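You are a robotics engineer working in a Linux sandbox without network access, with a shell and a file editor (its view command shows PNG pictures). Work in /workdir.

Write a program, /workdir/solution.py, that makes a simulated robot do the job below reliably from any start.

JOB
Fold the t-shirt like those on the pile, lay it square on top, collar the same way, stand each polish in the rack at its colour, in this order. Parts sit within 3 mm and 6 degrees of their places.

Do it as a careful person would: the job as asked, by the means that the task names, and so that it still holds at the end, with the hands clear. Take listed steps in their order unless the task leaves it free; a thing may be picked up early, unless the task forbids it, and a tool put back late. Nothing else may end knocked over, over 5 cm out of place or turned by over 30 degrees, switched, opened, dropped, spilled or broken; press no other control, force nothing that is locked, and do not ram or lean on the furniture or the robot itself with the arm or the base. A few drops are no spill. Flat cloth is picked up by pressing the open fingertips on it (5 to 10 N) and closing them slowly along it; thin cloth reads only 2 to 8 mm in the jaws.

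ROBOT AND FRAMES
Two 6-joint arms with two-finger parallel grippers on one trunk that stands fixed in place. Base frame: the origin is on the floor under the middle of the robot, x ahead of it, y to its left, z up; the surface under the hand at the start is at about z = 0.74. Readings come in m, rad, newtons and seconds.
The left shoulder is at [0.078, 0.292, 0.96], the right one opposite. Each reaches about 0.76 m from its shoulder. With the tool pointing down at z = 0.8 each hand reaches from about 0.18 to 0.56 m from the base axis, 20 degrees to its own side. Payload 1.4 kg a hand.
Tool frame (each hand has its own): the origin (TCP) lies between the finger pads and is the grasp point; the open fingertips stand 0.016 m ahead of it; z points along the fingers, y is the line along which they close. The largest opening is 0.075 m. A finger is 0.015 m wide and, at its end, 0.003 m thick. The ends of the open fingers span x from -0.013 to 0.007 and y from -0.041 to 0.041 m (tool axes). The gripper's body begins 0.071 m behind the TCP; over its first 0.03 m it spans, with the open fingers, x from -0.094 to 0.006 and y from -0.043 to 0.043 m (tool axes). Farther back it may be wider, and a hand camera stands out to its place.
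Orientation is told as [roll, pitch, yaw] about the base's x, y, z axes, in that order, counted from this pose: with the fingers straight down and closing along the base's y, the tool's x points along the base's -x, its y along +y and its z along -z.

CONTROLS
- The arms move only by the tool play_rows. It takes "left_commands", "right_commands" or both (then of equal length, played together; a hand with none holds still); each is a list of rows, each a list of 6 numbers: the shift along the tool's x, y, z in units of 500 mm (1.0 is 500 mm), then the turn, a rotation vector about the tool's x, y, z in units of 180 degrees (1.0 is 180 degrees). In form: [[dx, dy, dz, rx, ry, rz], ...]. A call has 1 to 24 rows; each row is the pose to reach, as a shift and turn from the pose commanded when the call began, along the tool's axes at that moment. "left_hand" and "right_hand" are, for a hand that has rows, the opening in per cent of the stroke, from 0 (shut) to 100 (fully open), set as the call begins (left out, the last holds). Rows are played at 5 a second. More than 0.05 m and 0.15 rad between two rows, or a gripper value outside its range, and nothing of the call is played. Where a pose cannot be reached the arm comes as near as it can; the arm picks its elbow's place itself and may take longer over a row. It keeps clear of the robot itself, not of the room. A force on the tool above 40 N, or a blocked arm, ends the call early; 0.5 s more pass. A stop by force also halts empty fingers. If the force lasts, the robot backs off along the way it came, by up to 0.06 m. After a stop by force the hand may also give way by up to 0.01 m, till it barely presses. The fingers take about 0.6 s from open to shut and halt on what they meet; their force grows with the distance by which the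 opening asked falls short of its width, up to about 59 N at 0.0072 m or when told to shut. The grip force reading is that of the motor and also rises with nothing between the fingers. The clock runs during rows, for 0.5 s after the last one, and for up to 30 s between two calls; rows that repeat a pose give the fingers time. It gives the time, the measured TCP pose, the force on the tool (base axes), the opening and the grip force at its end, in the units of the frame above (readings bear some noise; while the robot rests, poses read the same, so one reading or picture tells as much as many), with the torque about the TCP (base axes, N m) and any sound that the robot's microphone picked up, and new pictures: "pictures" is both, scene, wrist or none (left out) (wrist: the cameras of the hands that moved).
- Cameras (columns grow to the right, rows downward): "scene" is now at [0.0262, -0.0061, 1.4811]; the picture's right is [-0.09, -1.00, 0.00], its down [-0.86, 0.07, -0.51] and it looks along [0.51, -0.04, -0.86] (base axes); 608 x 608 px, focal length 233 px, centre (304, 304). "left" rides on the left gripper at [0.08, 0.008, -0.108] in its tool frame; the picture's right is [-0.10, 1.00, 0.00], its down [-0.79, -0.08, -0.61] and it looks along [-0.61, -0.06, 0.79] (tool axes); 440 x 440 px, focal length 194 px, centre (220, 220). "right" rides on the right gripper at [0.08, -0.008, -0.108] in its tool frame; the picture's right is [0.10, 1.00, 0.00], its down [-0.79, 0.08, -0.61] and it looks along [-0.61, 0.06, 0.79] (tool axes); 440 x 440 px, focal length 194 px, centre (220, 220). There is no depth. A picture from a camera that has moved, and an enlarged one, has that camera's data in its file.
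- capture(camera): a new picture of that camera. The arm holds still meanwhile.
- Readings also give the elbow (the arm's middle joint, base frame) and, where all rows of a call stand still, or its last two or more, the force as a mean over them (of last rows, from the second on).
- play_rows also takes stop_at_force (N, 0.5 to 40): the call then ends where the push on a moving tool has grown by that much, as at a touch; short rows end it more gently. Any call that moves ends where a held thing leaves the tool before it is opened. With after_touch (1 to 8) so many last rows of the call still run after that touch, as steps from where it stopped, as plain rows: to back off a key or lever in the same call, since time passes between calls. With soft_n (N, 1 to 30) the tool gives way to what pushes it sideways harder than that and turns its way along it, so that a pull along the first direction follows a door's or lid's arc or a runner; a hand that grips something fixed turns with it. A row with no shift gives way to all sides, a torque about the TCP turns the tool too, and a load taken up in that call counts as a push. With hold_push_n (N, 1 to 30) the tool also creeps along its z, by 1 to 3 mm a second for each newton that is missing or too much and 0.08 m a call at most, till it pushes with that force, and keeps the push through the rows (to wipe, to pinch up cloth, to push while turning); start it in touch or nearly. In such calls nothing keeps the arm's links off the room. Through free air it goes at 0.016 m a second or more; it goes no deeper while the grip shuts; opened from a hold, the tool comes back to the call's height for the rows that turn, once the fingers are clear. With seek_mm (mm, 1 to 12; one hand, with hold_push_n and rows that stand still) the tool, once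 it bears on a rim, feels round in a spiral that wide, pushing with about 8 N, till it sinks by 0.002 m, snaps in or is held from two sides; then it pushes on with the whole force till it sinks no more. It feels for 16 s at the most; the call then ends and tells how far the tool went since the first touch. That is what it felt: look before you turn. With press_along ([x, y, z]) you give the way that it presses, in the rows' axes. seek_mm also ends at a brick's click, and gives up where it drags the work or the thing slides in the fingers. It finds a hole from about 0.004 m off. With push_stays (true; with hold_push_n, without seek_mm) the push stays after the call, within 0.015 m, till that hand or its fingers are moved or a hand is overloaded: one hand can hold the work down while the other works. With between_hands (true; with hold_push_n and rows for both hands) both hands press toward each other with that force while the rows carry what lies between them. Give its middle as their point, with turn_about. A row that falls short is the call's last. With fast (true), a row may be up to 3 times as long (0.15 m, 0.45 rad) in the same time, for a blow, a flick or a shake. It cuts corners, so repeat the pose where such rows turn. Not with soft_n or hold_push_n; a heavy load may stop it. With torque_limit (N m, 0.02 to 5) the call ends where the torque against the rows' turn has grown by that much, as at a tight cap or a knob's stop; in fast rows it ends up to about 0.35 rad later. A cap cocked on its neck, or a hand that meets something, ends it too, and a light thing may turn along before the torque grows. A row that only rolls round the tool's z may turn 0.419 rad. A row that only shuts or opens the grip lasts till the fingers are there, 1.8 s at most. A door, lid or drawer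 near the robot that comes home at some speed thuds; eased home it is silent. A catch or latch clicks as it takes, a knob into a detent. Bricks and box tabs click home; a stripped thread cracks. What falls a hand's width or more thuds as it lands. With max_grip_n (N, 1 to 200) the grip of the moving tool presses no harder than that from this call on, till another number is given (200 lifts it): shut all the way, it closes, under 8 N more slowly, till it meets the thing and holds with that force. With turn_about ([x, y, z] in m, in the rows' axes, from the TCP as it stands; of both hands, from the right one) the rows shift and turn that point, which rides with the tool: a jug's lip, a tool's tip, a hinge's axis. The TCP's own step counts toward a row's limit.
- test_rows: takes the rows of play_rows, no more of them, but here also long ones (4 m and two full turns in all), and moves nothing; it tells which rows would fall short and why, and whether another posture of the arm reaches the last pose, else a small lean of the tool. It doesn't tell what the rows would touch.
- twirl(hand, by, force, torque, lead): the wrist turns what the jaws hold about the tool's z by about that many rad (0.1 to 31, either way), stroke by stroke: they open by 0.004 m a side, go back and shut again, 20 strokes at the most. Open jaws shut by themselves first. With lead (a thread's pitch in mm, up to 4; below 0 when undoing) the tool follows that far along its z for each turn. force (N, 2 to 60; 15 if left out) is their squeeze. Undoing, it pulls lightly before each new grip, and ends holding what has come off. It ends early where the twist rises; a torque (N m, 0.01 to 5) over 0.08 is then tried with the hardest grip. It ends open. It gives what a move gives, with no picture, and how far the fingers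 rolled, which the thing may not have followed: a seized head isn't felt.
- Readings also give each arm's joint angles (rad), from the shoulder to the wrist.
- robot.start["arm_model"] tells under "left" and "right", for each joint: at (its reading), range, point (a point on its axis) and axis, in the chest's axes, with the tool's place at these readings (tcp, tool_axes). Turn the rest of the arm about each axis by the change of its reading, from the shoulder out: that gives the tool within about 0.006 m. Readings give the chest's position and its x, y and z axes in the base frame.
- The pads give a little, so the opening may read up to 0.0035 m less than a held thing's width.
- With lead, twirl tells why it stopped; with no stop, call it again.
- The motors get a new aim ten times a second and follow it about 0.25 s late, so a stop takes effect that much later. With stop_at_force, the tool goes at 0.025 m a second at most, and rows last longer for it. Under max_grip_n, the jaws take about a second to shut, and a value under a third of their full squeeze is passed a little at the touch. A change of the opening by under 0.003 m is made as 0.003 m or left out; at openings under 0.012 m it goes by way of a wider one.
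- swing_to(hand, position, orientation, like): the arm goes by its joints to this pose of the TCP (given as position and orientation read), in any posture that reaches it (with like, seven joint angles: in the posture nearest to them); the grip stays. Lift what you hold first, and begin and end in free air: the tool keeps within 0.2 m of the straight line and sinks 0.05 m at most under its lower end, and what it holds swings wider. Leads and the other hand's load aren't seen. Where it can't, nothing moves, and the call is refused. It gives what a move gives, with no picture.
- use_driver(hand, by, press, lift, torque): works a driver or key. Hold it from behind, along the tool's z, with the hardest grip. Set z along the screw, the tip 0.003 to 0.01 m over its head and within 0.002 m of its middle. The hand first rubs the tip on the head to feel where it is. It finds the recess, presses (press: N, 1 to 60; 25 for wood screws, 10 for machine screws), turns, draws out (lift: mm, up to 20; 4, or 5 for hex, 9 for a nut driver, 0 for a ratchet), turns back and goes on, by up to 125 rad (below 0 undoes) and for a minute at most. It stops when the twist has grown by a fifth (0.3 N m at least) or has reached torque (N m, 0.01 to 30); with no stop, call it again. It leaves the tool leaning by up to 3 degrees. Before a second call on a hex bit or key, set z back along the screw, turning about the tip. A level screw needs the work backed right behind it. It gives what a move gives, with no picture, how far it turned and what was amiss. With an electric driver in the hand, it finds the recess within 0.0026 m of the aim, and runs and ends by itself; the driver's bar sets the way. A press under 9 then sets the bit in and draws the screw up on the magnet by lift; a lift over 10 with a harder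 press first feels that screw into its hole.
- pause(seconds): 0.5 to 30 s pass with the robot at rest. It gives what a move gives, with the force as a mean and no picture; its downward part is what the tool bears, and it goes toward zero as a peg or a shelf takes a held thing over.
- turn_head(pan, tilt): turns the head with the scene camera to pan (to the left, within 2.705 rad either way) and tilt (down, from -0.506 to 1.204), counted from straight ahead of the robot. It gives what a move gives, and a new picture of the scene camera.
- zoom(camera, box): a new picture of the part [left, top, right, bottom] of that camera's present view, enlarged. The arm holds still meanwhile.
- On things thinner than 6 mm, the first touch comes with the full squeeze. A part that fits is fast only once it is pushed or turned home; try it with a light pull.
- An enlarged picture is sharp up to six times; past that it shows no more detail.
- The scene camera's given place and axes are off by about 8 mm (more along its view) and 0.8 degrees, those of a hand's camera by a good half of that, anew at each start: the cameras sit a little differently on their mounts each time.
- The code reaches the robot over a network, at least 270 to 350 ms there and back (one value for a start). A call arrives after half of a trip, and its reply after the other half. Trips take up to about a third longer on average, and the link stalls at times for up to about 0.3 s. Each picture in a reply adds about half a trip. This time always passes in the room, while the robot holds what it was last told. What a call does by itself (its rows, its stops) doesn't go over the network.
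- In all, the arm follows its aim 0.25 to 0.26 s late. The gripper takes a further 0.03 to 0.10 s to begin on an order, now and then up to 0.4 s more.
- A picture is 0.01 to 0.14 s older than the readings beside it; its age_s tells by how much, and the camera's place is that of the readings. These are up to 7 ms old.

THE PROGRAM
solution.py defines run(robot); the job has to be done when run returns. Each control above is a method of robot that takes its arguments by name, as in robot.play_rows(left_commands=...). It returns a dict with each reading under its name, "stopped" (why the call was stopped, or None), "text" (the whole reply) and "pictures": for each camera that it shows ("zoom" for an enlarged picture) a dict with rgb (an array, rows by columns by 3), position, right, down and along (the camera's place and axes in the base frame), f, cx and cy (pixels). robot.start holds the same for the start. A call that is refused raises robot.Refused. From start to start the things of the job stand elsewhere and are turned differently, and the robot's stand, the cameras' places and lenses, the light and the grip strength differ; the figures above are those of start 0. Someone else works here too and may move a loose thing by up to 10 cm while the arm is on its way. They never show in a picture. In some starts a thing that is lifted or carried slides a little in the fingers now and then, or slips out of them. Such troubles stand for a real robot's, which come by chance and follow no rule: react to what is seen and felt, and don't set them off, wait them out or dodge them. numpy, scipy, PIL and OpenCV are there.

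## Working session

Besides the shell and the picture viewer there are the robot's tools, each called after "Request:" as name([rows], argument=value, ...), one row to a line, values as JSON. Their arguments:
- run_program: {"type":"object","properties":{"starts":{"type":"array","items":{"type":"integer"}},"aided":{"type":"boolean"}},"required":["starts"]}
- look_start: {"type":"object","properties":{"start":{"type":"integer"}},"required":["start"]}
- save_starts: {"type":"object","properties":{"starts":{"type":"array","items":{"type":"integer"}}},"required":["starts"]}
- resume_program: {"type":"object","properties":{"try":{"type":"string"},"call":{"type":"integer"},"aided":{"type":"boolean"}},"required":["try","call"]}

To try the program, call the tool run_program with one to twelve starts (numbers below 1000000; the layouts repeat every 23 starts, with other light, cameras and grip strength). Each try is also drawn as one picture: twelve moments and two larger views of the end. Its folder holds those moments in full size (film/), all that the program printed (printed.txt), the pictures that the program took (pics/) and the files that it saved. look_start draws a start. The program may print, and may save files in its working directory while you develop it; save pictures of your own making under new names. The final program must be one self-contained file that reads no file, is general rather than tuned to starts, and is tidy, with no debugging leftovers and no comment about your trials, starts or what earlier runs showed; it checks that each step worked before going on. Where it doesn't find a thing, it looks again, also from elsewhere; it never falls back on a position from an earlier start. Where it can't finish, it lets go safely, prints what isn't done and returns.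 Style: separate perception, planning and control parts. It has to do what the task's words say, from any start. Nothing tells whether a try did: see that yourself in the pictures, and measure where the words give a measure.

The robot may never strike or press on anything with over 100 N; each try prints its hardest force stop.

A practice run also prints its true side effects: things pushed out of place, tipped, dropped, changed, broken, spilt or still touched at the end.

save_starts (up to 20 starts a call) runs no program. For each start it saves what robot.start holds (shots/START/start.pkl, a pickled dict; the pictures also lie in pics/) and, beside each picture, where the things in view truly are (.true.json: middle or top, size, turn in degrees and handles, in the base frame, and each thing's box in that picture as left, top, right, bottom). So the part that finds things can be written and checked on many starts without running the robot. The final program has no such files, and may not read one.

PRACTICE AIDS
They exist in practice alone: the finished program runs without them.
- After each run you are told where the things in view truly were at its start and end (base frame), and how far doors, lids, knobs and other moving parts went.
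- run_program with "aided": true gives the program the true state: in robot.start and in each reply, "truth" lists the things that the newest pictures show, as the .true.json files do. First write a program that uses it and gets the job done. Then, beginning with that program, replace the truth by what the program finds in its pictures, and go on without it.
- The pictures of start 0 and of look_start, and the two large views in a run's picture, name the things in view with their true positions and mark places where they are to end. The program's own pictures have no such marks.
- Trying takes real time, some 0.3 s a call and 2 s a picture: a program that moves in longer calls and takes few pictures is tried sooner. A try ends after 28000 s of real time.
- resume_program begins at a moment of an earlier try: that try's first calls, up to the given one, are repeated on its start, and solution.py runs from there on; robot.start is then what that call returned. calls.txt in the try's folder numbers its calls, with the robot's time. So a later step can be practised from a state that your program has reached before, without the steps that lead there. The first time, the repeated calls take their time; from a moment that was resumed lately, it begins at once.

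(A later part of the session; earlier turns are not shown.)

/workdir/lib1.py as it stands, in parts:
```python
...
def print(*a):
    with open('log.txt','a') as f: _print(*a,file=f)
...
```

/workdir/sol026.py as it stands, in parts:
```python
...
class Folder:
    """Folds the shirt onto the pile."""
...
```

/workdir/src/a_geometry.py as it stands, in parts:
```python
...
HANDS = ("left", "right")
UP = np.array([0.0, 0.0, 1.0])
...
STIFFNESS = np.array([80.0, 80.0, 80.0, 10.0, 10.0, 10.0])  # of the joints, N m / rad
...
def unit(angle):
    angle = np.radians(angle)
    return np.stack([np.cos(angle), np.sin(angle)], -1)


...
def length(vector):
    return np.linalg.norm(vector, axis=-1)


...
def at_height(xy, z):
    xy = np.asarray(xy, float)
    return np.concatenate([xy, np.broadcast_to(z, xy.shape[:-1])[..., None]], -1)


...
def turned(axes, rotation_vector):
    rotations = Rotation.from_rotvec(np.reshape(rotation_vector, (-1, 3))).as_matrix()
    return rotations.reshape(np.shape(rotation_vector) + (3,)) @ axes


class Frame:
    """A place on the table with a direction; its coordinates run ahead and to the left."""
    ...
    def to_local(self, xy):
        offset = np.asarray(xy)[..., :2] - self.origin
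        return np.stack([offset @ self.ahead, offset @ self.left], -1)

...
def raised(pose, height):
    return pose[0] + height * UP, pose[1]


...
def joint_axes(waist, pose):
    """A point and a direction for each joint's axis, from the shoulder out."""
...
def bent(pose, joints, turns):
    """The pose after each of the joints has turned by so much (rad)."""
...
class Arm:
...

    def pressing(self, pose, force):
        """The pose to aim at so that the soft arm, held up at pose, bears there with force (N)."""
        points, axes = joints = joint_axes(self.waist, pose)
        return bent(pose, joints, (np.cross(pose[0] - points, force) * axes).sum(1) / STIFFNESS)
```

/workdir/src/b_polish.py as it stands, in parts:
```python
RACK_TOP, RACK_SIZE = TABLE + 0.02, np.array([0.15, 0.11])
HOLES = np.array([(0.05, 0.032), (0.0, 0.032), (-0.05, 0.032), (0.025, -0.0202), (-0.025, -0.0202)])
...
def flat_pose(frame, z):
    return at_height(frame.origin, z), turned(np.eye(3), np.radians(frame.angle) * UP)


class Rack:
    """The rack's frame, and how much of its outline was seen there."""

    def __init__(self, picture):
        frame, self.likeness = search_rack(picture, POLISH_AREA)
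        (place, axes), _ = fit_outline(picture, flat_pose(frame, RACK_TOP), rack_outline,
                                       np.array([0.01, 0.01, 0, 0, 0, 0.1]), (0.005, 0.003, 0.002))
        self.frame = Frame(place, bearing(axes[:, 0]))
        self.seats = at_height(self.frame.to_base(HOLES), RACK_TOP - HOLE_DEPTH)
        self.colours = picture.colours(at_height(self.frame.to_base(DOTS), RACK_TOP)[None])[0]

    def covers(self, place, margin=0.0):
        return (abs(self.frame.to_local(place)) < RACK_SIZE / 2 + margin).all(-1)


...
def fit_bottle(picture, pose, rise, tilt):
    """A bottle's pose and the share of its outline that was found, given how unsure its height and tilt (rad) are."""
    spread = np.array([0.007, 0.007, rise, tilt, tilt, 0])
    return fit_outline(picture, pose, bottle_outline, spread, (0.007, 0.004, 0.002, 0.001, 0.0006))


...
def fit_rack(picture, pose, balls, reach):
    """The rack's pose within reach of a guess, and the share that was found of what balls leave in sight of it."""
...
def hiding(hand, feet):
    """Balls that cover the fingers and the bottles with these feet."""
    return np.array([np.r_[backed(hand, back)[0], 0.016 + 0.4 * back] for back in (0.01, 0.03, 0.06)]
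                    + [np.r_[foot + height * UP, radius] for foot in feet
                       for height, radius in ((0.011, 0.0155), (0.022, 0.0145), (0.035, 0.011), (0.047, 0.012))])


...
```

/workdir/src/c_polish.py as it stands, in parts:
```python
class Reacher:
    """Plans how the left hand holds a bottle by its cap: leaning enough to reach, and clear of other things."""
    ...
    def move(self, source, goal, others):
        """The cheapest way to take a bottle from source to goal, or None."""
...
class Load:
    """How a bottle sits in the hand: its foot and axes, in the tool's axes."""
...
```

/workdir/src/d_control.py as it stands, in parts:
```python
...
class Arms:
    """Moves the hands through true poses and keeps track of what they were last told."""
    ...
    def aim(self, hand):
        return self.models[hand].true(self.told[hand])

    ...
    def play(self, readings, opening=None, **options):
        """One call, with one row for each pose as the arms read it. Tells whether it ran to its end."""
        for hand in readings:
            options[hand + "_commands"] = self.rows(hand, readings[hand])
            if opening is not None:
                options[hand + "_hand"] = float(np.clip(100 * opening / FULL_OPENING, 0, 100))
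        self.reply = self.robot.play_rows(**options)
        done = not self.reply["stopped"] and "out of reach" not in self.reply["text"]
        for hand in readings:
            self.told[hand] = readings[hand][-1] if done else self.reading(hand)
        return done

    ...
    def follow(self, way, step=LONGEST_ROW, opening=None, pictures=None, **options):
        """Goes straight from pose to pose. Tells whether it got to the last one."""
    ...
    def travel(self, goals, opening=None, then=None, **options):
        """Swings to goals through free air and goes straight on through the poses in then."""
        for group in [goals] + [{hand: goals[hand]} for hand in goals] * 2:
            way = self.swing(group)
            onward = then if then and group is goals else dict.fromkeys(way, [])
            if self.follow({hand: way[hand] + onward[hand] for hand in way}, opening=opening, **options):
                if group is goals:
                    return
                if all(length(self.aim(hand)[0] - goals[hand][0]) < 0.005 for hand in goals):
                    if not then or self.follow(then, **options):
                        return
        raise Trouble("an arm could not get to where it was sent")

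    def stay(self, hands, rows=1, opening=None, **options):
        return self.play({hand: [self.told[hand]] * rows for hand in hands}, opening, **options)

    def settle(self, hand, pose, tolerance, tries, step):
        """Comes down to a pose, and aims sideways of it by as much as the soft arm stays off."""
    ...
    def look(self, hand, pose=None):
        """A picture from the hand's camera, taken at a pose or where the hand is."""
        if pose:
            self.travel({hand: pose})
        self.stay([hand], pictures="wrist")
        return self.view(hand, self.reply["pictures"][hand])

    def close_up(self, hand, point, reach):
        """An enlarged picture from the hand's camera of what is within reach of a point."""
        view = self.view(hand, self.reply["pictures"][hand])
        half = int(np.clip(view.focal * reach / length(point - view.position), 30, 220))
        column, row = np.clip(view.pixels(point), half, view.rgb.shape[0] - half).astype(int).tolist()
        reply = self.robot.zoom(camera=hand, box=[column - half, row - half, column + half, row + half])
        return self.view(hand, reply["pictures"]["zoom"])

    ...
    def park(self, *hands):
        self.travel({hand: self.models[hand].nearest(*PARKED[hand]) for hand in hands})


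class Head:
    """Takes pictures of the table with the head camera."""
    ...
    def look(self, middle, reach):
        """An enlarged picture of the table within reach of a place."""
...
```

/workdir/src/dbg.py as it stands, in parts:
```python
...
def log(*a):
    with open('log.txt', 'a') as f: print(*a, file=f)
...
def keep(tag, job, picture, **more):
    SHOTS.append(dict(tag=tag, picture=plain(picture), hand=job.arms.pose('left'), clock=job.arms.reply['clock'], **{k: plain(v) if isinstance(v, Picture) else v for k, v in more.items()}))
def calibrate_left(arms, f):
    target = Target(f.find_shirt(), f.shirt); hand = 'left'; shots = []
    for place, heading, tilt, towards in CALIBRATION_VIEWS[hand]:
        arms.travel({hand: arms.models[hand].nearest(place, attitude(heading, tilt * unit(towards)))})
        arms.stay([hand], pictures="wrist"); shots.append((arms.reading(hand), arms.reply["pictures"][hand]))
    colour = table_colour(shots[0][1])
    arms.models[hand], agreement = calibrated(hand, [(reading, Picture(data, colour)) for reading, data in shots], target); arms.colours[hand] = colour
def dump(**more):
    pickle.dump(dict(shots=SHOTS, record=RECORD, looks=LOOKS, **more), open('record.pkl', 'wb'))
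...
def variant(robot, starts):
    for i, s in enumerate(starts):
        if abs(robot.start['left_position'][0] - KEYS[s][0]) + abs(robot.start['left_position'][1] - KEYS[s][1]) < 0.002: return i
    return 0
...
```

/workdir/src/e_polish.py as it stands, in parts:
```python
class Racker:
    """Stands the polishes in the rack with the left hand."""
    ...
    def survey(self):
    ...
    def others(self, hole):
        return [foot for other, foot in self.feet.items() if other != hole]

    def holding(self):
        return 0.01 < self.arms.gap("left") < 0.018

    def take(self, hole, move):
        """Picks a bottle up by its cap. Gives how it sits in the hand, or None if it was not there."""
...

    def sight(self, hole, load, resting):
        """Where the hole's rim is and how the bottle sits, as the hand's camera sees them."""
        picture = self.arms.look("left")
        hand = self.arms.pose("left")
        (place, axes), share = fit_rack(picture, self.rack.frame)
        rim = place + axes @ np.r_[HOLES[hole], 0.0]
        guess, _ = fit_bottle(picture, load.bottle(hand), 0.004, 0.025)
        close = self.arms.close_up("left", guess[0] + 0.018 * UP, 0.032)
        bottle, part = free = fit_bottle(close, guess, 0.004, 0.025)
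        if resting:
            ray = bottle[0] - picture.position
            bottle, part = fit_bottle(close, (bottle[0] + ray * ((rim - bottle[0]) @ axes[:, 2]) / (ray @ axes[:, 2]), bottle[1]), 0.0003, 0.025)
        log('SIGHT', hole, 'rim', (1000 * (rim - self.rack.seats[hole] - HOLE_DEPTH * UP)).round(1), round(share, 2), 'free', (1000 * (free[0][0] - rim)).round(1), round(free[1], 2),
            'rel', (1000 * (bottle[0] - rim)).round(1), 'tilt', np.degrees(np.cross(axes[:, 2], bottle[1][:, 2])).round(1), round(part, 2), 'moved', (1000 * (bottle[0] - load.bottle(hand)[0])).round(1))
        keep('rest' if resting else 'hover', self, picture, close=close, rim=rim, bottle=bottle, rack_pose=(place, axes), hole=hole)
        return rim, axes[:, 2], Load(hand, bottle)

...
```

View /workdir/m.png

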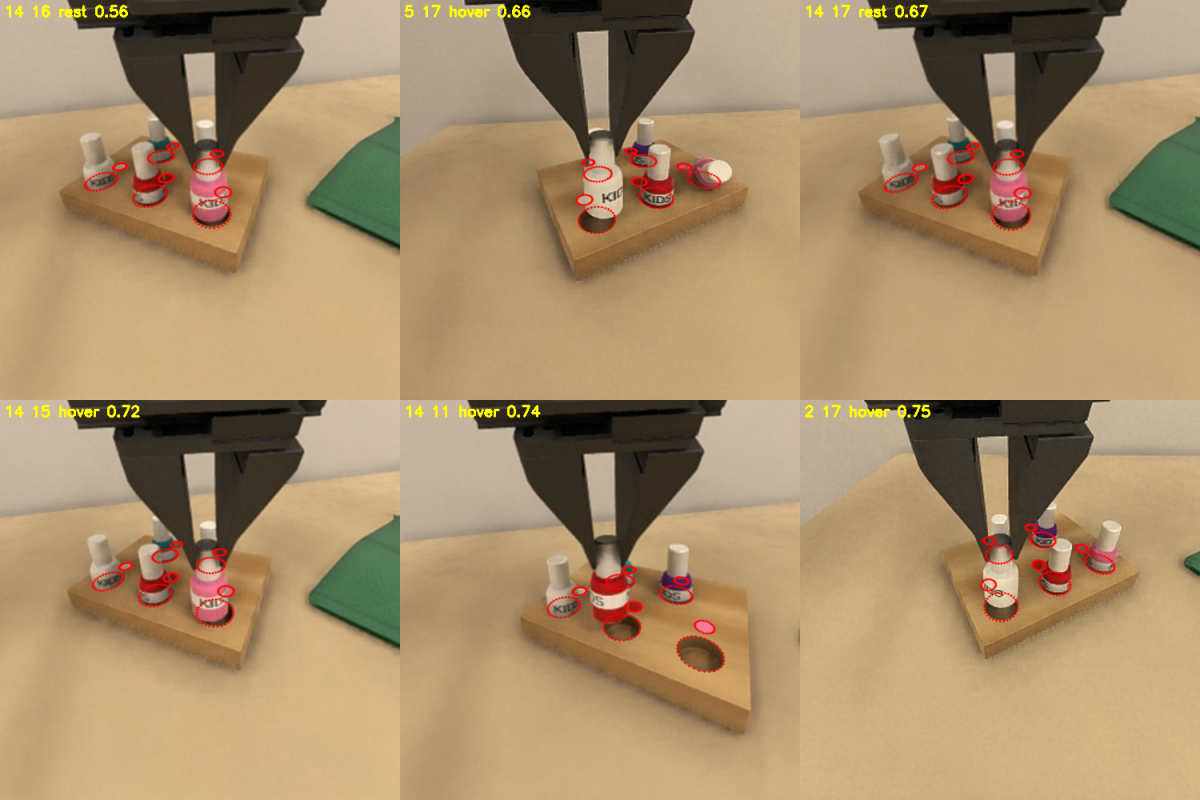

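```bash
cd /workdir; python3 - <<'E'
s=open('src/a_geometry.py').read()
s=s.replace('''    def pressing(self, pose, force):
        """The pose to aim at so that the soft arm, held up at pose, bears there with force (N)."""
        points, axes = joints = joint_axes(self.waist, pose)
        return bent(pose, joints, (np.cross(pose[0] - points, force) * axes).sum(1) / STIFFNESS)''','''    def pressing(self, pose, force, contact=None):
        """The pose to aim at so that the soft arm, held up at pose, bears with force (N) on a contact or its tips."""
        points, axes = joints = joint_axes(self.waist, pose)
        levers = (pose[0] if contact is None else contact) - points
        return bent(pose, joints, (np.cross(levers, force) * axes).sum(1) / STIFFNESS)''')
open('src/a_geometry.py','w').write(s)
s=open('src/d_control.py').read()
s=s.replace('''        for hand in readings:
            self.told[hand] = readings[hand][-1] if done''','''        if not done:
            self.reply = self.robot.pause(seconds=1.0)
        for hand in readings:
            self.told[hand] = readings[hand][-1] if done''')
s=s.replace('''            onward = then if then and group is goals else dict.fromkeys(way, [])
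            if self.follow({hand: way[hand] + onward[hand] for hand in way}, opening=opening, **options):''','''            if then and group is goals:
                way = {hand: way[hand] + way[hand][-1:] + then[hand] for hand in way}
            if self.follow(way, opening=opening, **options):''')
open('src/d_control.py','w').write(s)
s=open('src/e_polish.py').read()
a=s.index('    def sight('); 
s=s[:a]+'''    def sight(self, hole, load, guess, reach):
        """The rack's pose within reach of a guess, and how the bottle sits, as the hand's camera sees them."""
        picture = self.arms.look("left")
        hand = self.arms.pose("left")
        bottle, _ = fit_bottle(picture, load.bottle(hand), 0.004, 0.025)
        rack, share = fit_rack(picture, guess, hiding(hand, [bottle[0]] + self.others(hole)), reach)
        close = self.arms.close_up("left", bottle[0] + 0.018 * UP, 0.032)
        bottle, part = fit_bottle(close, bottle, 0.004, 0.025)
        log('SIGHT', hole, 'rack', (1000 * (rack[0] - guess[0])).round(1), round(share, 2), 'rel', (1000 * (bottle[0] - rim_of(rack, hole))).round(1),
            'tilt', np.degrees(np.cross(rack[1][:, 2], bottle[1][:, 2])).round(1), round(part, 2), 'moved', (1000 * (bottle[0] - load.bottle(hand)[0])).round(1))
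        keep('hover', self, picture, close=close, bottle=bottle, rack_pose=rack, hole=hole)
        return rack, Load(hand, bottle)
'''
open('src/e_polish.py','w').write(s)
s=open('src/b_polish.py').read()
s=s.replace('''class Rack:''','''def rim_of(rack, hole):
    """The middle of a hole's rim, given the rack's pose."""
    return rack[0] + rack[1] @ np.r_[HOLES[hole], 0.0]


class Rack:''')
open('src/b_polish.py','w').write(s)
E
cat > x7.py <<'E'
def shaped(arm, load, rim, axes, steps):
    """steps: shift along d, height, tilt, direction d (deg), force along d, force down"""
    out = []
    for shift, height, tilt, d, side, down in steps:
        way = at_height(unit(d), 0.0)
        foot = rim + shift * way + height * UP
        out.append(arm.pressing(load.hand(foot, turned(axes, np.radians(tilt) * np.cross(UP, way))), side * way - down * UP, foot))
    return out
def strategy(style, heading):
    inward = heading + 180
    if style == 0:
        return [(0, .004, 0, 0, 0, 0)], [(0, 0, 0, 0, 0, f) for f in (0, .4, .8, 1.2, 1.6, 2, 2, 2)]
    if style in (1, 2, 4):
        d = heading + 90 if style == 2 else inward
        first = (-.004, .005, 7, d, 0, 0)
        sweep = [(-.004, 0, 7, d, 0, f) for f in (0, .5, 1)]
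        sweep += [(-.004 * (1 - t), 0, 7, d + (35 * np.sin(4 * np.pi * t) if style == 4 else 0), 2 * t, 1) for t in np.linspace(.1, 1, 12 if style == 4 else 8)]
        sweep += [(0, 0, 7 * (1 - t), d, 2 * (1 - t * t), 1 + t) for t in np.linspace(.2, 1, 5)] + [(0, 0, 0, d, 0, 2)]
        return [first], sweep
    if style == 3:
        sweep = [(0, 0, 4, inward, 0, f) for f in (0, .5, 1)]
        sweep += [(0, 0, 4, inward + 720 * t, min(1.5, 4 * t), 1) for t in np.linspace(.0625, 1, 16)]
        sweep += [(0, 0, 4 * (1 - t), inward + 90 * t, 1.5 * (1 - t), 1 + t) for t in np.linspace(.25, 1, 4)] + [(0, 0, 0, 0, 0, 2)]
        return [(0, .005, 4, inward, 0, 0)], sweep
def trials(r, hole, move, load, styles):
    arms = r.arms; arm = arms.models['left']
    pose = load.hand(r.rack.seats[hole], Reacher.pose(r.rack.seats[hole], move.put, move.lean)[1])
    arms.travel({"left": raised(pose, Reacher.CARRY)}, then={"left": [raised(pose, 0.045)]})
    arms.follow({"left": [raised(pose, 0.028)]}, 0.01)
    axes = pose[1]; rack = flat_pose(r.rack.frame, RACK_TOP); reach = 0.016
    for n, style in enumerate(styles + styles):
        if not r.holding(): return False
        if n % 3 == 0: rack, load = r.sight(hole, load, rack, reach); reach = 0.008
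        rim = rim_of(rack, hole)
        tilt = np.cross(load.bottle((rim, axes))[1][:, 2], rack[1][:, 2])
        if length(tilt) > 0.035: axes = turned(axes, tilt * (1 - 0.02 / length(tilt)))
        first, sweep = (shaped(arm, load, rim, axes, steps) for steps in strategy(style, move.put))
        arms.settle("left", raised(first[0], 0.002), 0.0015, 2, 0.006)
        bias = (arms.aim('left')[0] - first[0][0]) * (1, 1, 0)
        arms.follow({"left": [(p + 0.5 * bias, a) for p, a in sweep]})
        off = load.bottle(arms.pose("left"))[0] - rim
        log('TRY', style, 'lean', move.lean, (1000 * np.r_[Frame((0, 0), move.put).to_local(off), off[2]]).round(1), 'IN' if off[2] < -0.004 else 'RIM')
        if off[2] < -0.004 and n >= len(styles) - 1:
            arms.stay(["left"], 2, opening=Reacher.RELEASE)
            arms.follow({"left": [raised(pose, 0.03), raised(pose, Reacher.CARRY)]}, 0.02)
            return True
        here = arms.pose('left')
        arms.follow({"left": [raised(here, 0.004), raised(here, 0.012), load.hand(rim + 0.02 * UP, axes)]}, 0.008)
    return False
def run(robot):
    try:
        arms = Arms(robot); arms.park(*HANDS); head = Head(robot); f = Folder(arms, head)
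        calibrate_left(arms, f)
        r = Racker(arms, head); r.survey(); k = variant(robot, [0, 5, 14, 12, 2, 9, 17, 6, 3, 21, 22, 11])
        order = np.argsort(-length(r.rack.seats[:, :2] - r.reacher.arm.waist[:2]))
        for n, h in enumerate(order[[0, 2, 4]]):
            m = r.reacher.move(r.feet[h], r.rack.seats[h], r.others(h)); log('MOVE', h, m)
            if m is None: continue
            load = r.take(h, m)
            if load and trials(r, h, m, load, [(k + n + i) % 5 for i in range(5)]): r.feet[h] = r.rack.seats[h]
            else: break
    except Exception: log(traceback.format_exc()); print(traceback.format_exc()[-300:])
    dump()
E
./mk.sh x7.py; cat fake.py | head -60
```

```text
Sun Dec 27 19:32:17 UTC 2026
"""kinematic dry run of solution.py: checks row limits and reach"""
import numpy as np, pickle, sys, os, traceback
from scipy.spatial.transform import Rotation as Rot
import lib1 as L, surv
class Fake:
    class Refused(Exception): pass
    def __init__(s,start):
        s.start=pickle.load(open(f'/workdir/shots/{start}/start.pkl','rb')); s.sv=surv.load()[start%23]
        s.p={h:(np.array(s.start[h+'_position']),L.rpy2R(s.start[h+'_orientation'])) for h in L.H}; s.t=0; s.gap={h:0.075 for h in L.H}
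    def rep(s,**k):
        d={'clock':s.t,'stopped':None,'text':'clock','pictures':{h:s.start['pictures'][h] for h in L.H}}
        for h in L.H:
            p,R=s.p[h]; d[h+'_position']=p; d[h+'_orientation']=Rot.from_matrix(R@L.R0).as_euler('xyz'); d[h+'_ft_force']=[0,0,0]; d[h+'_finger_gap']=max(0.014 if h=='left' else 0.006,s.gap[h]); d[h+'_finger_force']=0
        d.update(k); return d
    def turn_head(s,**k): return s.rep(pictures=s.sv[0]['pictures'])
    def zoom(s,**k): return s.rep(pictures={'zoom':s.sv[3]['pictures']['zoom'] if k['camera']=='scene' and k['box'][2]<330 else s.sv[0]['pictures']['scene']})
    def play_rows(s,**k):
        for h in L.H:
            if h+'_commands' not in k: continue
            p0,Q=s.p[h]; prev=(p0,Q); n=len(k[h+'_commands']); assert 1<=n<=24
            if h+'_hand' in k: s.gap[h]=k[h+'_hand']*0.00075
            bad=[]
            for r in k[h+'_commands']:
                p=p0+Q@np.array(r[:3])*0.5; R=Q@Rot.from_rotvec(np.array(r[3:])*np.pi).as_matrix(); m=3 if k.get('fast') else 1
                assert np.linalg.norm(p-prev[0])<=0.05*m and Rot.from_matrix(R@prev[1].T).magnitude()<=0.15*m,'row too long'
                tp=p+L.TIP*R[:,2]; D,a,q1,q3,q4,q5,q6=j=L.joints(h,tp,R); cam=p+R@[0.08,0,-0.108]
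                if D>0.512 or abs(q4)>1.5 or abs(q6)>2.04 or abs(q5)>1.5 or D<0.17 or cam[2]<0.765: bad.append((np.round(tp,3),np.round(j,2),round(cam[2],3)))
                prev=(p,R)
            if bad: print('  t',round(s.t,1),h,len(bad),bad[-1])
            s.p[h]=prev
        s.t+=n*0.2+0.9; return s.rep()
if __name__=='__main__':
    os.chdir('/tmp'); sys.path.insert(0,'/workdir'); import solution as S
    S.calibrated=lambda h,v,t:(S.Arm(h),1.0)
    S.find_bottles0=S.find_bottles; S.fit_bottle=lambda p,pose,*a:(pose,0.9); S.fit_rack=lambda p,f:(S.flat_pose(f,0.76),0.9); S.half_folded=lambda p,s,e:(e,1,0.25)
    S.Folder.find_pile=lambda s,e: (s.arms.look("right",S.view_of(s.arms.models["right"],e.origin,0.33,100)),e)[1]
    for st in map(int,sys.argv[1:]):
        open('log.txt','w'); f=Fake(st); print('start',st)
        try: S.run(f)
        except Exception: traceback.print_exc()
        print('  time',round(f.t))
```

```bash
cd /workdir; sed -i 's/S.fit_rack=lambda p,f:(S.flat_pose(f,0.76),0.9)/S.fit_rack=lambda p,f,*a:(f,0.9)/' fake.py; sed -i 's/    def turn_head(s,\*\*k)/    def pause(s,**k): return s.rep()\n    def turn_head(s,**k)/' fake.py; python3 fake.py 0 5 14 2>&1 | tail -30; grep -c TRY /tmp/log.txt; grep -A12 Traceback /tmp/log.txt
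```

```text
start 0
  t 70.1 left 2 (array([0.74 , 0.276, 0.796]), array([ 0.51, -0.03,  1.35,  0.5 ,  0.51, -0.  ,  0.  ]), np.float64(0.827))
  t 170.2 left 2 (array([0.65 , 0.281, 0.794]), array([ 0.51, -0.03,  1.3 ,  0.45,  0.97, -0.  , -0.  ]), np.float64(0.875))
  time 204
start 5
  t 165.3 left 2 (array([0.675, 0.346, 0.795]), array([0.51, 0.07, 1.31, 0.45, 0.86, 0.  , 0.  ]), np.float64(0.863))
  time 208
start 14
  t 52.8 left 4 (array([0.739, 0.259, 0.795]), array([ 0.51,  0.01,  1.39,  0.45,  0.52, -0.32, -0.27]), np.float64(0.819))
  t 192.4 left 2 (array([0.654, 0.224, 0.794]), array([ 0.51, -0.13,  1.3 ,  0.46,  0.93, -0.  , -0.  ]), np.float64(0.871))
  time 201
15
```

Request:
run_program(starts=[0,5,14,12,2,9,17,6,3,21,22,11], aided=true)

```text
start 0: the program ran to its end; ended at 111 s after 52 calls; force stops 0; side effects: none; picture: runs/029_start0/film.png
truly, at the start (base frame, m): green t-shirt middle [0.524, -0.14, 0.742], its own corners (two of the hem, then the upper outer ends) [[0.264, 0.042, 0.742], [0.264, -0.322, 0.743], [0.651, -0.415, 0.743], [0.651, 0.134, 0.743]], the middle of its top edge [0.748, -0.14, 0.742], 100% lying open; party rack middle [0.665, 0.279, 0.75], turned -38.0 degrees; party polish middle [0.597, 0.154, 0.766], turned -81.0 degrees; party polish middle [0.514, 0.343, 0.766], turned 145.0 degrees; party polish middle [0.514, 0.15, 0.766], turned -52.0 degrees; party polish middle [0.415, 0.123, 0.766], turned -143.0 degrees; party polish middle [0.452, 0.228, 0.766], turned 179.0 degrees
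truly, at the end (base frame, m): green t-shirt middle [0.524, -0.14, 0.742], its own corners (two of the hem, then the upper outer ends) [[0.264, 0.042, 0.742], [0.264, -0.322, 0.743], [0.651, -0.415, 0.743], [0.651, 0.134, 0.743]], the middle of its top edge [0.748, -0.14, 0.742], 100% lying open; party rack middle [0.662, 0.279, 0.75], turned -38.0 degrees; party polish middle [0.597, 0.154, 0.766], turned -81.0 degrees; party polish middle [0.514, 0.343, 0.766], turned 145.0 degrees; party polish middle [0.72, 0.272, 0.776], turned -37.0 degrees; party polish middle [0.415, 0.123, 0.766], turned -143.0 degrees; party polish middle [0.448, 0.231, 0.766], turned -174.0 degrees; folded green t-shirt middle [0.472, -0.57, 0.771], turned -85.0 degrees; folded green t-shirt middle [0.473, -0.563, 0.75], turned -87.0 degrees

start 5: the program ran to its end; ended at 298 s after 134 calls; force stops 1, the hardest at 40 N; side effects: pp white is still touched; picture: runs/029_start5/film.png
truly, at the start (base frame, m): green t-shirt middle [0.474, -0.14, 0.742], its own corners (two of the hem, then the upper outer ends) [[0.214, 0.042, 0.742], [0.214, -0.322, 0.743], [0.601, -0.415, 0.743], [0.601, 0.134, 0.743]], the middle of its top edge [0.698, -0.14, 0.742], 100% lying open; party rack middle [0.706, 0.308, 0.75], turned 113.0 degrees; party polish middle [0.354, 0.146, 0.766], turned -64.0 degrees; party polish middle [0.568, 0.283, 0.766], turned 169.0 degrees; party polish middle [0.23, 0.141, 0.766], turned 128.0 degrees; party polish middle [0.492, 0.351, 0.766], turned 132.0 degrees; party polish middle [0.48, 0.203, 0.766], turned 23.0 degrees
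truly, at the end (base frame, m): green t-shirt middle [0.474, -0.14, 0.742], its own corners (two of the hem, then the upper outer ends) [[0.214, 0.042, 0.742], [0.214, -0.322, 0.743], [0.601, -0.415, 0.743], [0.601, 0.134, 0.743]], the middle of its top edge [0.698, -0.14, 0.742], 100% lying open; party rack middle [0.682, 0.311, 0.75], turned 105.0 degrees; party polish middle [0.664, 0.255, 0.776], turned -19.0 degrees; party polish middle [0.568, 0.283, 0.766], turned 169.0 degrees; party polish middle [0.662, 0.343, 0.801], turned -132.0 degrees; party polish middle [0.709, 0.293, 0.776], turned 109.0 degrees; party polish middle [0.48, 0.203, 0.766], turned 23.0 degrees; folded green t-shirt middle [0.455, -0.578, 0.771], turned -119.0 degrees; folded green t-shirt middle [0.455, -0.569, 0.75], turned -122.0 degrees

start 14: the program ran to its end; ended at 242 s after 111 calls; force stops 0; side effects: none; picture: runs/029_start14/film.png
truly, at the start (base frame, m): green t-shirt middle [0.524, -0.14, 0.742], its own corners (two of the hem, then the upper outer ends) [[0.264, 0.042, 0.742], [0.264, -0.322, 0.743], [0.651, -0.414, 0.743], [0.651, 0.134, 0.743]], the middle of its top edge [0.748, -0.14, 0.742], 100% lying open; party rack middle [0.691, 0.243, 0.75], turned 53.0 degrees; party polish middle [0.53, 0.161, 0.766], turned -1.0 degrees; party polish middle [0.564, 0.279, 0.766], turned 105.0 degrees; party polish middle [0.502, 0.3, 0.766], turned 22.0 degrees; party polish middle [0.465, 0.142, 0.766], turned -83.0 degrees; party polish middle [0.509, 0.206, 0.766], turned -61.0 degrees
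truly, at the end (base frame, m): green t-shirt middle [0.524, -0.14, 0.742], its own corners (two of the hem, then the upper outer ends) [[0.264, 0.042, 0.742], [0.264, -0.322, 0.743], [0.651, -0.414, 0.743], [0.651, 0.134, 0.743]], the middle of its top edge [0.748, -0.14, 0.742], 100% lying open; party rack middle [0.655, 0.25, 0.75], turned 54.0 degrees; party polish middle [0.601, 0.228, 0.776], turned 8.0 degrees; party polish middle [0.564, 0.279, 0.766], turned 105.0 degrees; party polish middle [0.659, 0.309, 0.776], turned 4.0 degrees; party polish middle [0.465, 0.142, 0.766], turned -83.0 degrees; party polish middle [0.687, 0.258, 0.776], turned -76.0 degrees; folded green t-shirt middle [0.508, -0.562, 0.771], turned -100.0 degrees; folded green t-shirt middle [0.506, -0.565, 0.75], turned -102.0 degrees

start 12: the program ran to its end; ended at 226 s after 105 calls; force stops 0; side effects: none; picture: runs/029_start12/film.png
truly, at the start (base frame, m): green t-shirt middle [0.474, -0.14, 0.742], its own corners (two of the hem, then the upper outer ends) [[0.214, 0.042, 0.742], [0.214, -0.322, 0.743], [0.601, -0.415, 0.743], [0.601, 0.134, 0.743]], the middle of its top edge [0.698, -0.14, 0.742], 100% lying open; party rack middle [0.578, 0.24, 0.75], turned -70.0 degrees; party polish middle [0.351, 0.175, 0.766], turned -170.0 degrees; party polish middle [0.365, 0.271, 0.766], turned -148.0 degrees; party polish middle [0.305, 0.34, 0.766], turned 134.0 degrees; party polish middle [0.303, 0.128, 0.766], turned 121.0 degrees; party polish middle [0.313, 0.225, 0.766], turned -105.0 degrees
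truly, at the end (base frame, m): green t-shirt middle [0.474, -0.14, 0.742], its own corners (two of the hem, then the upper outer ends) [[0.214, 0.042, 0.742], [0.214, -0.322, 0.743], [0.601, -0.415, 0.743], [0.601, 0.134, 0.743]], the middle of its top edge [0.698, -0.14, 0.742], 100% lying open; party rack middle [0.55, 0.242, 0.75], turned -64.0 degrees; party polish middle [0.556, 0.3, 0.776], turned -147.0 degrees; party polish middle [0.365, 0.271, 0.766], turned -148.0 degrees; party polish middle [0.6, 0.21, 0.776], turned 83.0 degrees; party polish middle [0.521, 0.255, 0.776], turned 151.0 degrees; party polish middle [0.313, 0.225, 0.766], turned -105.0 degrees; folded green t-shirt middle [0.402, -0.561, 0.771], turned -88.0 degrees; folded green t-shirt middle [0.399, -0.556, 0.75], turned -90.0 degrees

start 2: the program ran to its end; ended at 238 s after 108 calls; force stops 0; side effects: none; picture: runs/029_start2/film.png
truly, at the start (base frame, m): green t-shirt middle [0.524, -0.14, 0.742], its own corners (two of the hem, then the upper outer ends) [[0.264, 0.042, 0.742], [0.264, -0.322, 0.743], [0.651, -0.414, 0.743], [0.651, 0.134, 0.743]], the middle of its top edge [0.748, -0.14, 0.742], 100% lying open; party rack middle [0.618, 0.291, 0.75], turned 122.0 degrees; party polish middle [0.403, 0.13, 0.766], turned -125.0 degrees; party polish middle [0.461, 0.252, 0.766], turned -101.0 degrees; party polish middle [0.411, 0.31, 0.766], turned 132.0 degrees; party polish middle [0.454, 0.127, 0.766], turned 166.0 degrees; party polish middle [0.298, 0.149, 0.766], turned 95.0 degrees
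truly, at the end (base frame, m): green t-shirt middle [0.524, -0.14, 0.742], its own corners (two of the hem, then the upper outer ends) [[0.264, 0.042, 0.742], [0.264, -0.322, 0.743], [0.651, -0.414, 0.743], [0.651, 0.134, 0.743]], the middle of its top edge [0.748, -0.14, 0.742], 100% lying open; party rack middle [0.583, 0.293, 0.75], turned 119.0 degrees; party polish middle [0.58, 0.234, 0.776], turned -102.0 degrees; party polish middle [0.461, 0.252, 0.766], turned -101.0 degrees; party polish middle [0.531, 0.322, 0.776], turned 131.0 degrees; party polish middle [0.613, 0.281, 0.776], turned -173.0 degrees; party polish middle [0.298, 0.149, 0.766], turned 95.0 degrees; folded green t-shirt middle [0.417, -0.561, 0.771], turned -93.0 degrees; folded green t-shirt middle [0.414, -0.561, 0.75], turned -96.0 degrees

start 9: the program ran to its end; ended at 249 s after 112 calls; force stops 0; side effects: none; picture: runs/029_start9/film.png
truly, at the start (base frame, m): green t-shirt middle [0.524, -0.14, 0.742], its own corners (two of the hem, then the upper outer ends) [[0.264, 0.042, 0.742], [0.264, -0.322, 0.743], [0.651, -0.415, 0.743], [0.651, 0.134, 0.743]], the middle of its top edge [0.748, -0.14, 0.742], 100% lying open; party rack middle [0.65, 0.244, 0.75], turned -108.0 degrees; party polish middle [0.386, 0.123, 0.766], turned -107.0 degrees; party polish middle [0.456, 0.318, 0.766], turned 63.0 degrees; party polish middle [0.354, 0.316, 0.766], turned -3.0 degrees; party polish middle [0.526, 0.242, 0.766], turned 148.0 degrees; party polish middle [0.423, 0.267, 0.766], turned 16.0 degrees
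truly, at the end (base frame, m): green t-shirt middle [0.524, -0.14, 0.742], its own corners (two of the hem, then the upper outer ends) [[0.264, 0.042, 0.742], [0.264, -0.322, 0.743], [0.651, -0.415, 0.743], [0.651, 0.134, 0.743]], the middle of its top edge [0.748, -0.14, 0.742], 100% lying open; party rack middle [0.619, 0.245, 0.75], turned -110.0 degrees; party polish middle [0.665, 0.281, 0.776], turned -89.0 degrees; party polish middle [0.456, 0.318, 0.766], turned 63.0 degrees; party polish middle [0.632, 0.188, 0.776], turned -18.0 degrees; party polish middle [0.526, 0.242, 0.766], turned 148.0 degrees; party polish middle [0.59, 0.229, 0.776], turned 14.0 degrees; folded green t-shirt middle [0.526, -0.581, 0.771], turned -109.0 degrees; folded green t-shirt middle [0.524, -0.576, 0.75], turned -112.0 degrees

start 17: the program ran to its end; ended at 339 s after 161 calls; force stops 17, the hardest at 40 N; side effects: pp purple is still touched; picture: runs/029_start17/film.png
truly, at the start (base frame, m): green t-shirt middle [0.524, -0.14, 0.742], its own corners (two of the hem, then the upper outer ends) [[0.264, 0.042, 0.742], [0.264, -0.322, 0.743], [0.651, -0.415, 0.743], [0.651, 0.134, 0.743]], the middle of its top edge [0.748, -0.14, 0.742], 100% lying open; party rack middle [0.685, 0.256, 0.75], turned -33.0 degrees; party polish middle [0.505, 0.189, 0.766], turned -81.0 degrees; party polish middle [0.549, 0.368, 0.766], turned 97.0 degrees; party polish middle [0.469, 0.283, 0.766], turned 82.0 degrees; party polish middle [0.448, 0.129, 0.766], turned 153.0 degrees; party polish middle [0.482, 0.07, 0.766], turned -108.0 degrees
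truly, at the end (base frame, m): green t-shirt middle [0.524, -0.14, 0.742], its own corners (two of the hem, then the upper outer ends) [[0.264, 0.042, 0.742], [0.264, -0.322, 0.743], [0.651, -0.415, 0.743], [0.651, 0.134, 0.743]], the middle of its top edge [0.748, -0.14, 0.742], 100% lying open; party rack middle [0.636, 0.247, 0.75], turned -45.0 degrees; party polish middle [0.505, 0.189, 0.766], turned -81.0 degrees; party polish middle [0.693, 0.234, 0.776], turned 79.0 degrees; party polish middle [0.666, 0.217, 0.786], turned 168.0 degrees; party polish middle [0.638, 0.215, 0.776], turned -101.0 degrees; folded green t-shirt middle [0.48, -0.57, 0.771], turned -88.0 degrees; folded green t-shirt middle [0.478, -0.566, 0.75], turned -90.0 degrees

start 6: the program ran to its end; ended at 310 s after 150 calls; force stops 2, the hardest at 40 N; side effects: pp pink is still touched; picture: runs/029_start6/film.png
truly, at the start (base frame, m): green t-shirt middle [0.474, -0.14, 0.742], its own corners (two of the hem, then the upper outer ends) [[0.214, 0.042, 0.742], [0.214, -0.322, 0.743], [0.601, -0.415, 0.743], [0.601, 0.134, 0.743]], the middle of its top edge [0.698, -0.14, 0.742], 100% lying open; party rack middle [0.658, 0.25, 0.75], turned -2.0 degrees; party polish middle [0.483, 0.172, 0.766], turned 52.0 degrees; party polish middle [0.375, 0.39, 0.766], turned -83.0 degrees; party polish middle [0.322, 0.253, 0.766], turned 37.0 degrees; party polish middle [0.446, 0.102, 0.766], turned 98.0 degrees; party polish middle [0.302, 0.154, 0.766], turned -87.0 degrees
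truly, at the end (base frame, m): green t-shirt middle [0.474, -0.14, 0.742], its own corners (two of the hem, then the upper outer ends) [[0.214, 0.042, 0.742], [0.214, -0.322, 0.743], [0.601, -0.415, 0.743], [0.601, 0.134, 0.743]], the middle of its top edge [0.698, -0.14, 0.742], 100% lying open; party rack middle [0.619, 0.27, 0.75], turned 15.0 degrees; party polish middle [0.634, 0.299, 0.787], turned 67.0 degrees; party polish middle [0.61, 0.299, 0.776], turned -88.0 degrees; party polish middle [0.66, 0.312, 0.776], turned 93.0 degrees; party polish middle [0.446, 0.102, 0.766], turned 98.0 degrees; party polish middle [0.302, 0.154, 0.766], turned -87.0 degrees; folded green t-shirt middle [0.4, -0.562, 0.771], turned -108.0 degrees; folded green t-shirt middle [0.399, -0.559, 0.75], turned -110.0 degrees

start 3: the program ran to its end; ended at 225 s after 101 calls; force stops 0; side effects: pp pink is still touched; picture: runs/029_start3/film.png
truly, at the start (base frame, m): green t-shirt middle [0.524, -0.19, 0.742], its own corners (two of the hem, then the upper outer ends) [[0.264, -0.008, 0.742], [0.264, -0.372, 0.743], [0.651, -0.464, 0.743], [0.651, 0.084, 0.743]], the middle of its top edge [0.748, -0.19, 0.742], 100% lying open; party rack middle [0.646, 0.189, 0.75], turned -76.0 degrees; party polish middle [0.464, 0.069, 0.766], turned 118.0 degrees; party polish middle [0.522, 0.242, 0.766], turned 92.0 degrees; party polish middle [0.411, 0.251, 0.766], turned 106.0 degrees; party polish middle [0.507, 0.193, 0.766], turned -79.0 degrees; party polish middle [0.322, 0.105, 0.766], turned -50.0 degrees
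truly, at the end (base frame, m): green t-shirt middle [0.524, -0.19, 0.742], its own corners (two of the hem, then the upper outer ends) [[0.264, -0.008, 0.742], [0.264, -0.372, 0.743], [0.651, -0.464, 0.743], [0.651, 0.084, 0.743]], the middle of its top edge [0.748, -0.19, 0.742], 100% lying open; party rack middle [0.632, 0.191, 0.75], turned -83.0 degrees; party polish middle [0.654, 0.246, 0.802], turned 142.0 degrees; party polish middle [0.522, 0.242, 0.766], turned 92.0 degrees; party polish middle [0.669, 0.145, 0.776], turned 119.0 degrees; party polish middle [0.507, 0.193, 0.766], turned -79.0 degrees; party polish middle [0.322, 0.105, 0.766], turned -50.0 degrees; folded green t-shirt middle [0.44, -0.597, 0.771], turned -96.0 degrees; folded green t-shirt middle [0.438, -0.599, 0.75], turned -99.0 degrees

start 21: the program ran to its end; ended at 273 s after 127 calls; force stops 0; side effects: none; picture: runs/029_start21/film.png
truly, at the start (base frame, m): green t-shirt middle [0.474, -0.14, 0.742], its own corners (two of the hem, then the upper outer ends) [[0.214, 0.042, 0.742], [0.214, -0.322, 0.743], [0.601, -0.414, 0.743], [0.601, 0.134, 0.743]], the middle of its top edge [0.698, -0.14, 0.742], 100% lying open; party rack middle [0.672, 0.248, 0.75], turned -43.0 degrees; party polish middle [0.379, 0.144, 0.766], turned -12.0 degrees; party polish middle [0.506, 0.242, 0.766], turned -39.0 degrees; party polish middle [0.481, 0.439, 0.766], turned -82.0 degrees; party polish middle [0.308, 0.111, 0.766], turned -116.0 degrees; party polish middle [0.492, 0.308, 0.766], turned 20.0 degrees; folded green t-shirt middle [0.352, -0.504, 0.771], turned -91.0 degrees; folded green t-shirt middle [0.349, -0.502, 0.75], turned -94.0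 degrees
truly, at the end (base frame, m): green t-shirt middle [0.474, -0.14, 0.742], its own corners (two of the hem, then the upper outer ends) [[0.214, 0.042, 0.742], [0.214, -0.322, 0.743], [0.601, -0.414, 0.743], [0.601, 0.134, 0.743]], the middle of its top edge [0.698, -0.14, 0.742], 100% lying open; party rack middle [0.649, 0.251, 0.75], turned -47.0 degrees; party polish middle [0.379, 0.144, 0.766], turned -12.0 degrees; party polish middle [0.506, 0.242, 0.766], turned -39.0 degrees; party polish middle [0.705, 0.236, 0.776], turned -110.0 degrees; party polish middle [0.616, 0.255, 0.776], turned -71.0 degrees; party polish middle [0.65, 0.219, 0.776], turned 9.0 degrees; folded green t-shirt middle [0.352, -0.504, 0.771], turned -91.0 degrees; folded green t-shirt middle [0.349, -0.502, 0.75], turned -94.0 degrees

start 22: the program ran to its end; ended at 248 s after 115 calls; force stops 0; side effects: none; picture: runs/029_start22/film.png
truly, at the start (base frame, m): green t-shirt middle [0.474, -0.14, 0.742], its own corners (two of the hem, then the upper outer ends) [[0.214, 0.042, 0.742], [0.214, -0.322, 0.743], [0.601, -0.414, 0.743], [0.601, 0.134, 0.743]], the middle of its top edge [0.698, -0.14, 0.742], 100% lying open; party rack middle [0.689, 0.252, 0.75], turned 78.0 degrees; party polish middle [0.376, 0.147, 0.766], turned -157.0 degrees; party polish middle [0.434, 0.32, 0.766], turned -172.0 degrees; party polish middle [0.265, 0.225, 0.766], turned -72.0 degrees; party polish middle [0.53, 0.247, 0.766], turned -96.0 degrees; party polish middle [0.465, 0.232, 0.766], turned -165.0 degrees
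truly, at the end (base frame, m): green t-shirt middle [0.474, -0.14, 0.742], its own corners (two of the hem, then the upper outer ends) [[0.214, 0.042, 0.742], [0.214, -0.322, 0.743], [0.601, -0.414, 0.743], [0.601, 0.134, 0.743]], the middle of its top edge [0.698, -0.14, 0.742], 100% lying open; party rack middle [0.661, 0.255, 0.75], turned 80.0 degrees; party polish middle [0.621, 0.211, 0.776], turned -138.0 degrees; party polish middle [0.434, 0.32, 0.766], turned -172.0 degrees; party polish middle [0.639, 0.31, 0.776], turned 12.0 degrees; party polish middle [0.53, 0.247, 0.766], turned -96.0 degrees; party polish middle [0.685, 0.276, 0.776], turned -159.0 degrees; folded green t-shirt middle [0.444, -0.556, 0.771], turned -94.0 degrees; folded green t-shirt middle [0.442, -0.556, 0.75], turned -96.0 degrees

start 11: the program ran to its end; ended at 318 s after 142 calls; force stops 0; side effects: pp purple is still touched; picture: runs/029_start11/film.png
truly, at the start (base frame, m): green t-shirt middle [0.474, -0.14, 0.742], its own corners (two of the hem, then the upper outer ends) [[0.214, 0.042, 0.742], [0.214, -0.322, 0.743], [0.601, -0.415, 0.743], [0.601, 0.134, 0.743]], the middle of its top edge [0.698, -0.14, 0.742], 100% lying open; party rack middle [0.578, 0.295, 0.75], turned -33.0 degrees; party polish middle [0.42, 0.113, 0.766], turned -82.0 degrees; party polish middle [0.444, 0.299, 0.766], turned -147.0 degrees; party polish middle [0.265, 0.218, 0.766], turned 102.0 degrees; party polish middle [0.353, 0.131, 0.766], turned -52.0 degrees; party polish middle [0.225, 0.142, 0.766], turned -95.0 degrees
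truly, at the end (base frame, m): green t-shirt middle [0.474, -0.14, 0.742], its own corners (two of the hem, then the upper outer ends) [[0.214, 0.042, 0.742], [0.214, -0.322, 0.743], [0.601, -0.415, 0.743], [0.601, 0.134, 0.743]], the middle of its top edge [0.698, -0.14, 0.742], 100% lying open; party rack middle [0.596, 0.25, 0.75], turned -25.0 degrees; party polish middle [0.42, 0.113, 0.766], turned -82.0 degrees; party polish middle [0.444, 0.299, 0.766], turned -147.0 degrees; party polish middle [0.654, 0.258, 0.776], turned -173.0 degrees; party polish middle [0.603, 0.236, 0.806], turned -23.0 degrees; party polish middle [0.613, 0.215, 0.778], turned -12.0 degrees; folded green t-shirt middle [0.482, -0.574, 0.771], turned -59.0 degrees; folded green t-shirt middle [0.477, -0.572, 0.75], turned -62.0 degrees
```

```bash
cd /workdir; for s in 0 5 14 12 2 9 17 6 3 21 22 11; do echo -n "$s: "; grep -E "^(TRY|MOVE)" runs/029_start$s/log.txt | sed -E 's/MOVE ([0-9]).*lean=np.float64\(([0-9]+).*/| h\1 L\2/; s/TRY ([0-9]).*\] (I|R).*/\1\2/' | tr '\n' ' '; echo; done; for k in 0 1 2 3 4; do echo $k $(cat runs/029_*/log.txt | grep -c "^TRY $k.*IN") / $(cat runs/029_*/log.txt | grep -c "^TRY $k"); done; grep -E "^(TRY|SIGHT|MOVE|SETTLE)" runs/029_start6/log.txt | cut -c1-170 | tail -42
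```

```text
0: | h0 L54 0I 1I 2R 3R 4I | h3 L42 
5: | h4 L48 1I 2I 3R 4I 0R 1R 2I | h2 L42 2I 3I 4I 0I 1I | h0 L30 3R 4R 0R 1R 2R 3R 4R 0R 1R 2R 
14: | h3 L48 2I 3I 4I 0I 1I | h0 L40 3I 4R 0R 1I 2R 3I | h2 L26 4R 0R 1R 2I 3R 4I 
12: | h0 L28 3I 4I 0R 1I 2R 3I | h2 L18 4I 0R 1R 2I 3I | h4 L14 0R 1I 2R 3I 4I 
2: | h4 L32 4I 0R 1R 2I 3R 4I | h2 L26 0I 1I 2R 3I 4I | h0 L14 1I 2R 3I 4I 0R 1I 
9: | h2 L40 0R 1I 2R 3I 4I | h0 L36 1R 2R 3R 4I 0R 1R 2I | h3 L26 2R 3I 4I 0I 1I 
17: | h0 L50 1I 2R 3R 4I 0R 1R 2I | h3 L38 2I 3I 4I 0I 1I | h4 L28 3R 4R 0R 1R 2R 3R 4R 0R 1R 2R 
6: | h0 L42 2I 3R 4R 0R 1R 2I | h1 L30 3I 4I 0R 1I 2R 3R 4I | h2 L20 4R 0R 1R 2R 3R 4R 0R 1R 2R 3R 
3: | h0 L48 3I 4R 0R 1I 2R 3R 4I | h2 L36 4R 0R 1R 2R 3R 4R 0R 1R 2R 3R 
21: | h0 L50 4I 0R 1R 2I 3R 4I | h3 L38 0R 1I 2R 3I 4R 0R 1I | h4 L30 1R 2R 3R 4I 0R 1R 2I 
22: | h3 L42 0R 1I 2I 3R 4I | h0 L32 1I 2R 3R 4I 0R 1R 2I | h2 L30 2R 3I 4R 0I 1I 
11: | h0 L28 1I 2R 3R 4I 0R 1R 2I | h3 L18 2I 3I 4I 0I 1I | h4 L14 3I 4I 0I 1R 2R 3R 4R 0R 1R 2R 
0 9 / 39
1 23 / 46
2 18 / 45
3 19 / 42
4 28 / 43
TRY 2 lean 30.0 [-2.7  4.1 -0.9] RIM
SETTLE [ 4.2 -1.3  6.3] [-0.1 -0.8 -0. ]
SETTLE [-0.1 -0.2  1.1] [-0.  -0.2  0. ]
TRY 3 lean 30.0 [-4.8  0.5 -0.3] RIM
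SIGHT 1 rack [-7.8  1.5 -0.1] 0.85 rel [ 4.1 -0.9 12.1] tilt [-0.5 -0.   0. ] 0.92 moved [ 0.3  0.  -0.6]
SETTLE [2.2 0.3 5.8] [-0.  -0.8  0. ]
SETTLE [2.4 0.2 5.8] [-0.  -0.9  0. ]
TRY 4 lean 30.0 [-11.   -0.6 -10.3] IN
MOVE 2 Move(cost=np.float64(0.24), lean=np.float64(20.0), pick=np.float64(-16.898311905319435), put=np.float64(-1.483462780389792))
SIGHT 2 rack [16.9 14.  -3.9] 0.32 rel [-13.2 -15.   42.5] tilt [-1.1 -0.6 -0. ] 0.78 moved [-0.5 -0.3  0.2]
SETTLE [-8.7  2.6 -6.9] [0.5 2.3 0.2]
SETTLE [-4.7  0.9 -3.1] [0.5 2.9 0.3]
TRY 4 lean 20.0 [-4.7 -1.3  0.8] RIM
SETTLE [ 2.4 -0.3  1.5] [ 0.2 -0.3  0. ]
SETTLE [-0.6  0.   0.4] [ 0.3 -0.   0.1]
TRY 0 lean 20.0 [-0.3 -0.4  0.9] RIM
SETTLE [2.  1.3 3.3] [ 0.2 -0.4  0.2]
SETTLE [ 1.  -0.3  1.8] [ 0.2 -0.3  0.1]
TRY 1 lean 20.0 [-4.3  0.2  0.6] RIM
SIGHT 2 rack [ 0.4  6.  -8. ] 0.4 rel [ 0.9 -7.4 25. ] tilt [-2.8  0.3 -0.1] 0.64 moved [ 3.7 -0.9 -2.5]
SETTLE [ 0.9  2.5 -1. ] [ 0.  -0.  -0.1]
SETTLE [ 0.4  0.5 -1.1] [ 0.  -0.  -0.1]
TRY 2 lean 20.0 [ 0.1 -1.1  5.8] RIM
SETTLE [ 1.2 -0.3 -1.4] [-0.1 -0.2  0.1]
TRY 3 lean 20.0 [24.6  2.  27.2] RIM
SETTLE [12.9  7.  25.8] [ 1.1 -4.4  0.8]
SETTLE [-27.7  -2.  -15.9] [0.9 3.2 0.3]
TRY 4 lean 20.0 [10.9  2.5  6.5] RIM
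SIGHT 2 rack [6.1 3.  2.7] 0.41 rel [-4.8 -2.  21.3] tilt [-0.5 -0.6 -0. ] 0.62 moved [-3.7  0.8  3. ]
SETTLE [-2.3  0.6 -2.3] [ 0.2  0.8 -0.1]
SETTLE [-2.5 -0.1 -1.6] [ 0.2  0.8 -0.2]
TRY 0 lean 20.0 [ 2.6 -0.4  6.2] RIM
SETTLE [ 6.8  5.7 15.8] [ 1.  -2.5  0.4]
SETTLE [-8.5  1.5 -2.4] [1.1 0.7 0.3]
TRY 1 lean 20.0 [22.5 -0.8 23.1] RIM
SETTLE [-7.1  0.7 -2. ] [-0.2  1.6  0.2]
SETTLE [ 1.1  0.6 -0.1] [-0.2  1.1  0.1]
TRY 2 lean 20.0 [4.  4.5 6.7] RIM
SIGHT 2 rack [4.1 5.4 5.6] 0.33 rel [ 2.3 -5.  17.7] tilt [ 0.3 -1.9 -0.1] 0.67 moved [ 2.2 -0.1 -2.6]
SETTLE [ 6.4  2.2 16.2] [ 0.1 -2.4  0.1]
SETTLE [-14.1   0.9 -11.1] [0.1 2.3 0. ]
TRY 3 lean 20.0 [ 9.2 -5.5 -0.6] RIM
```

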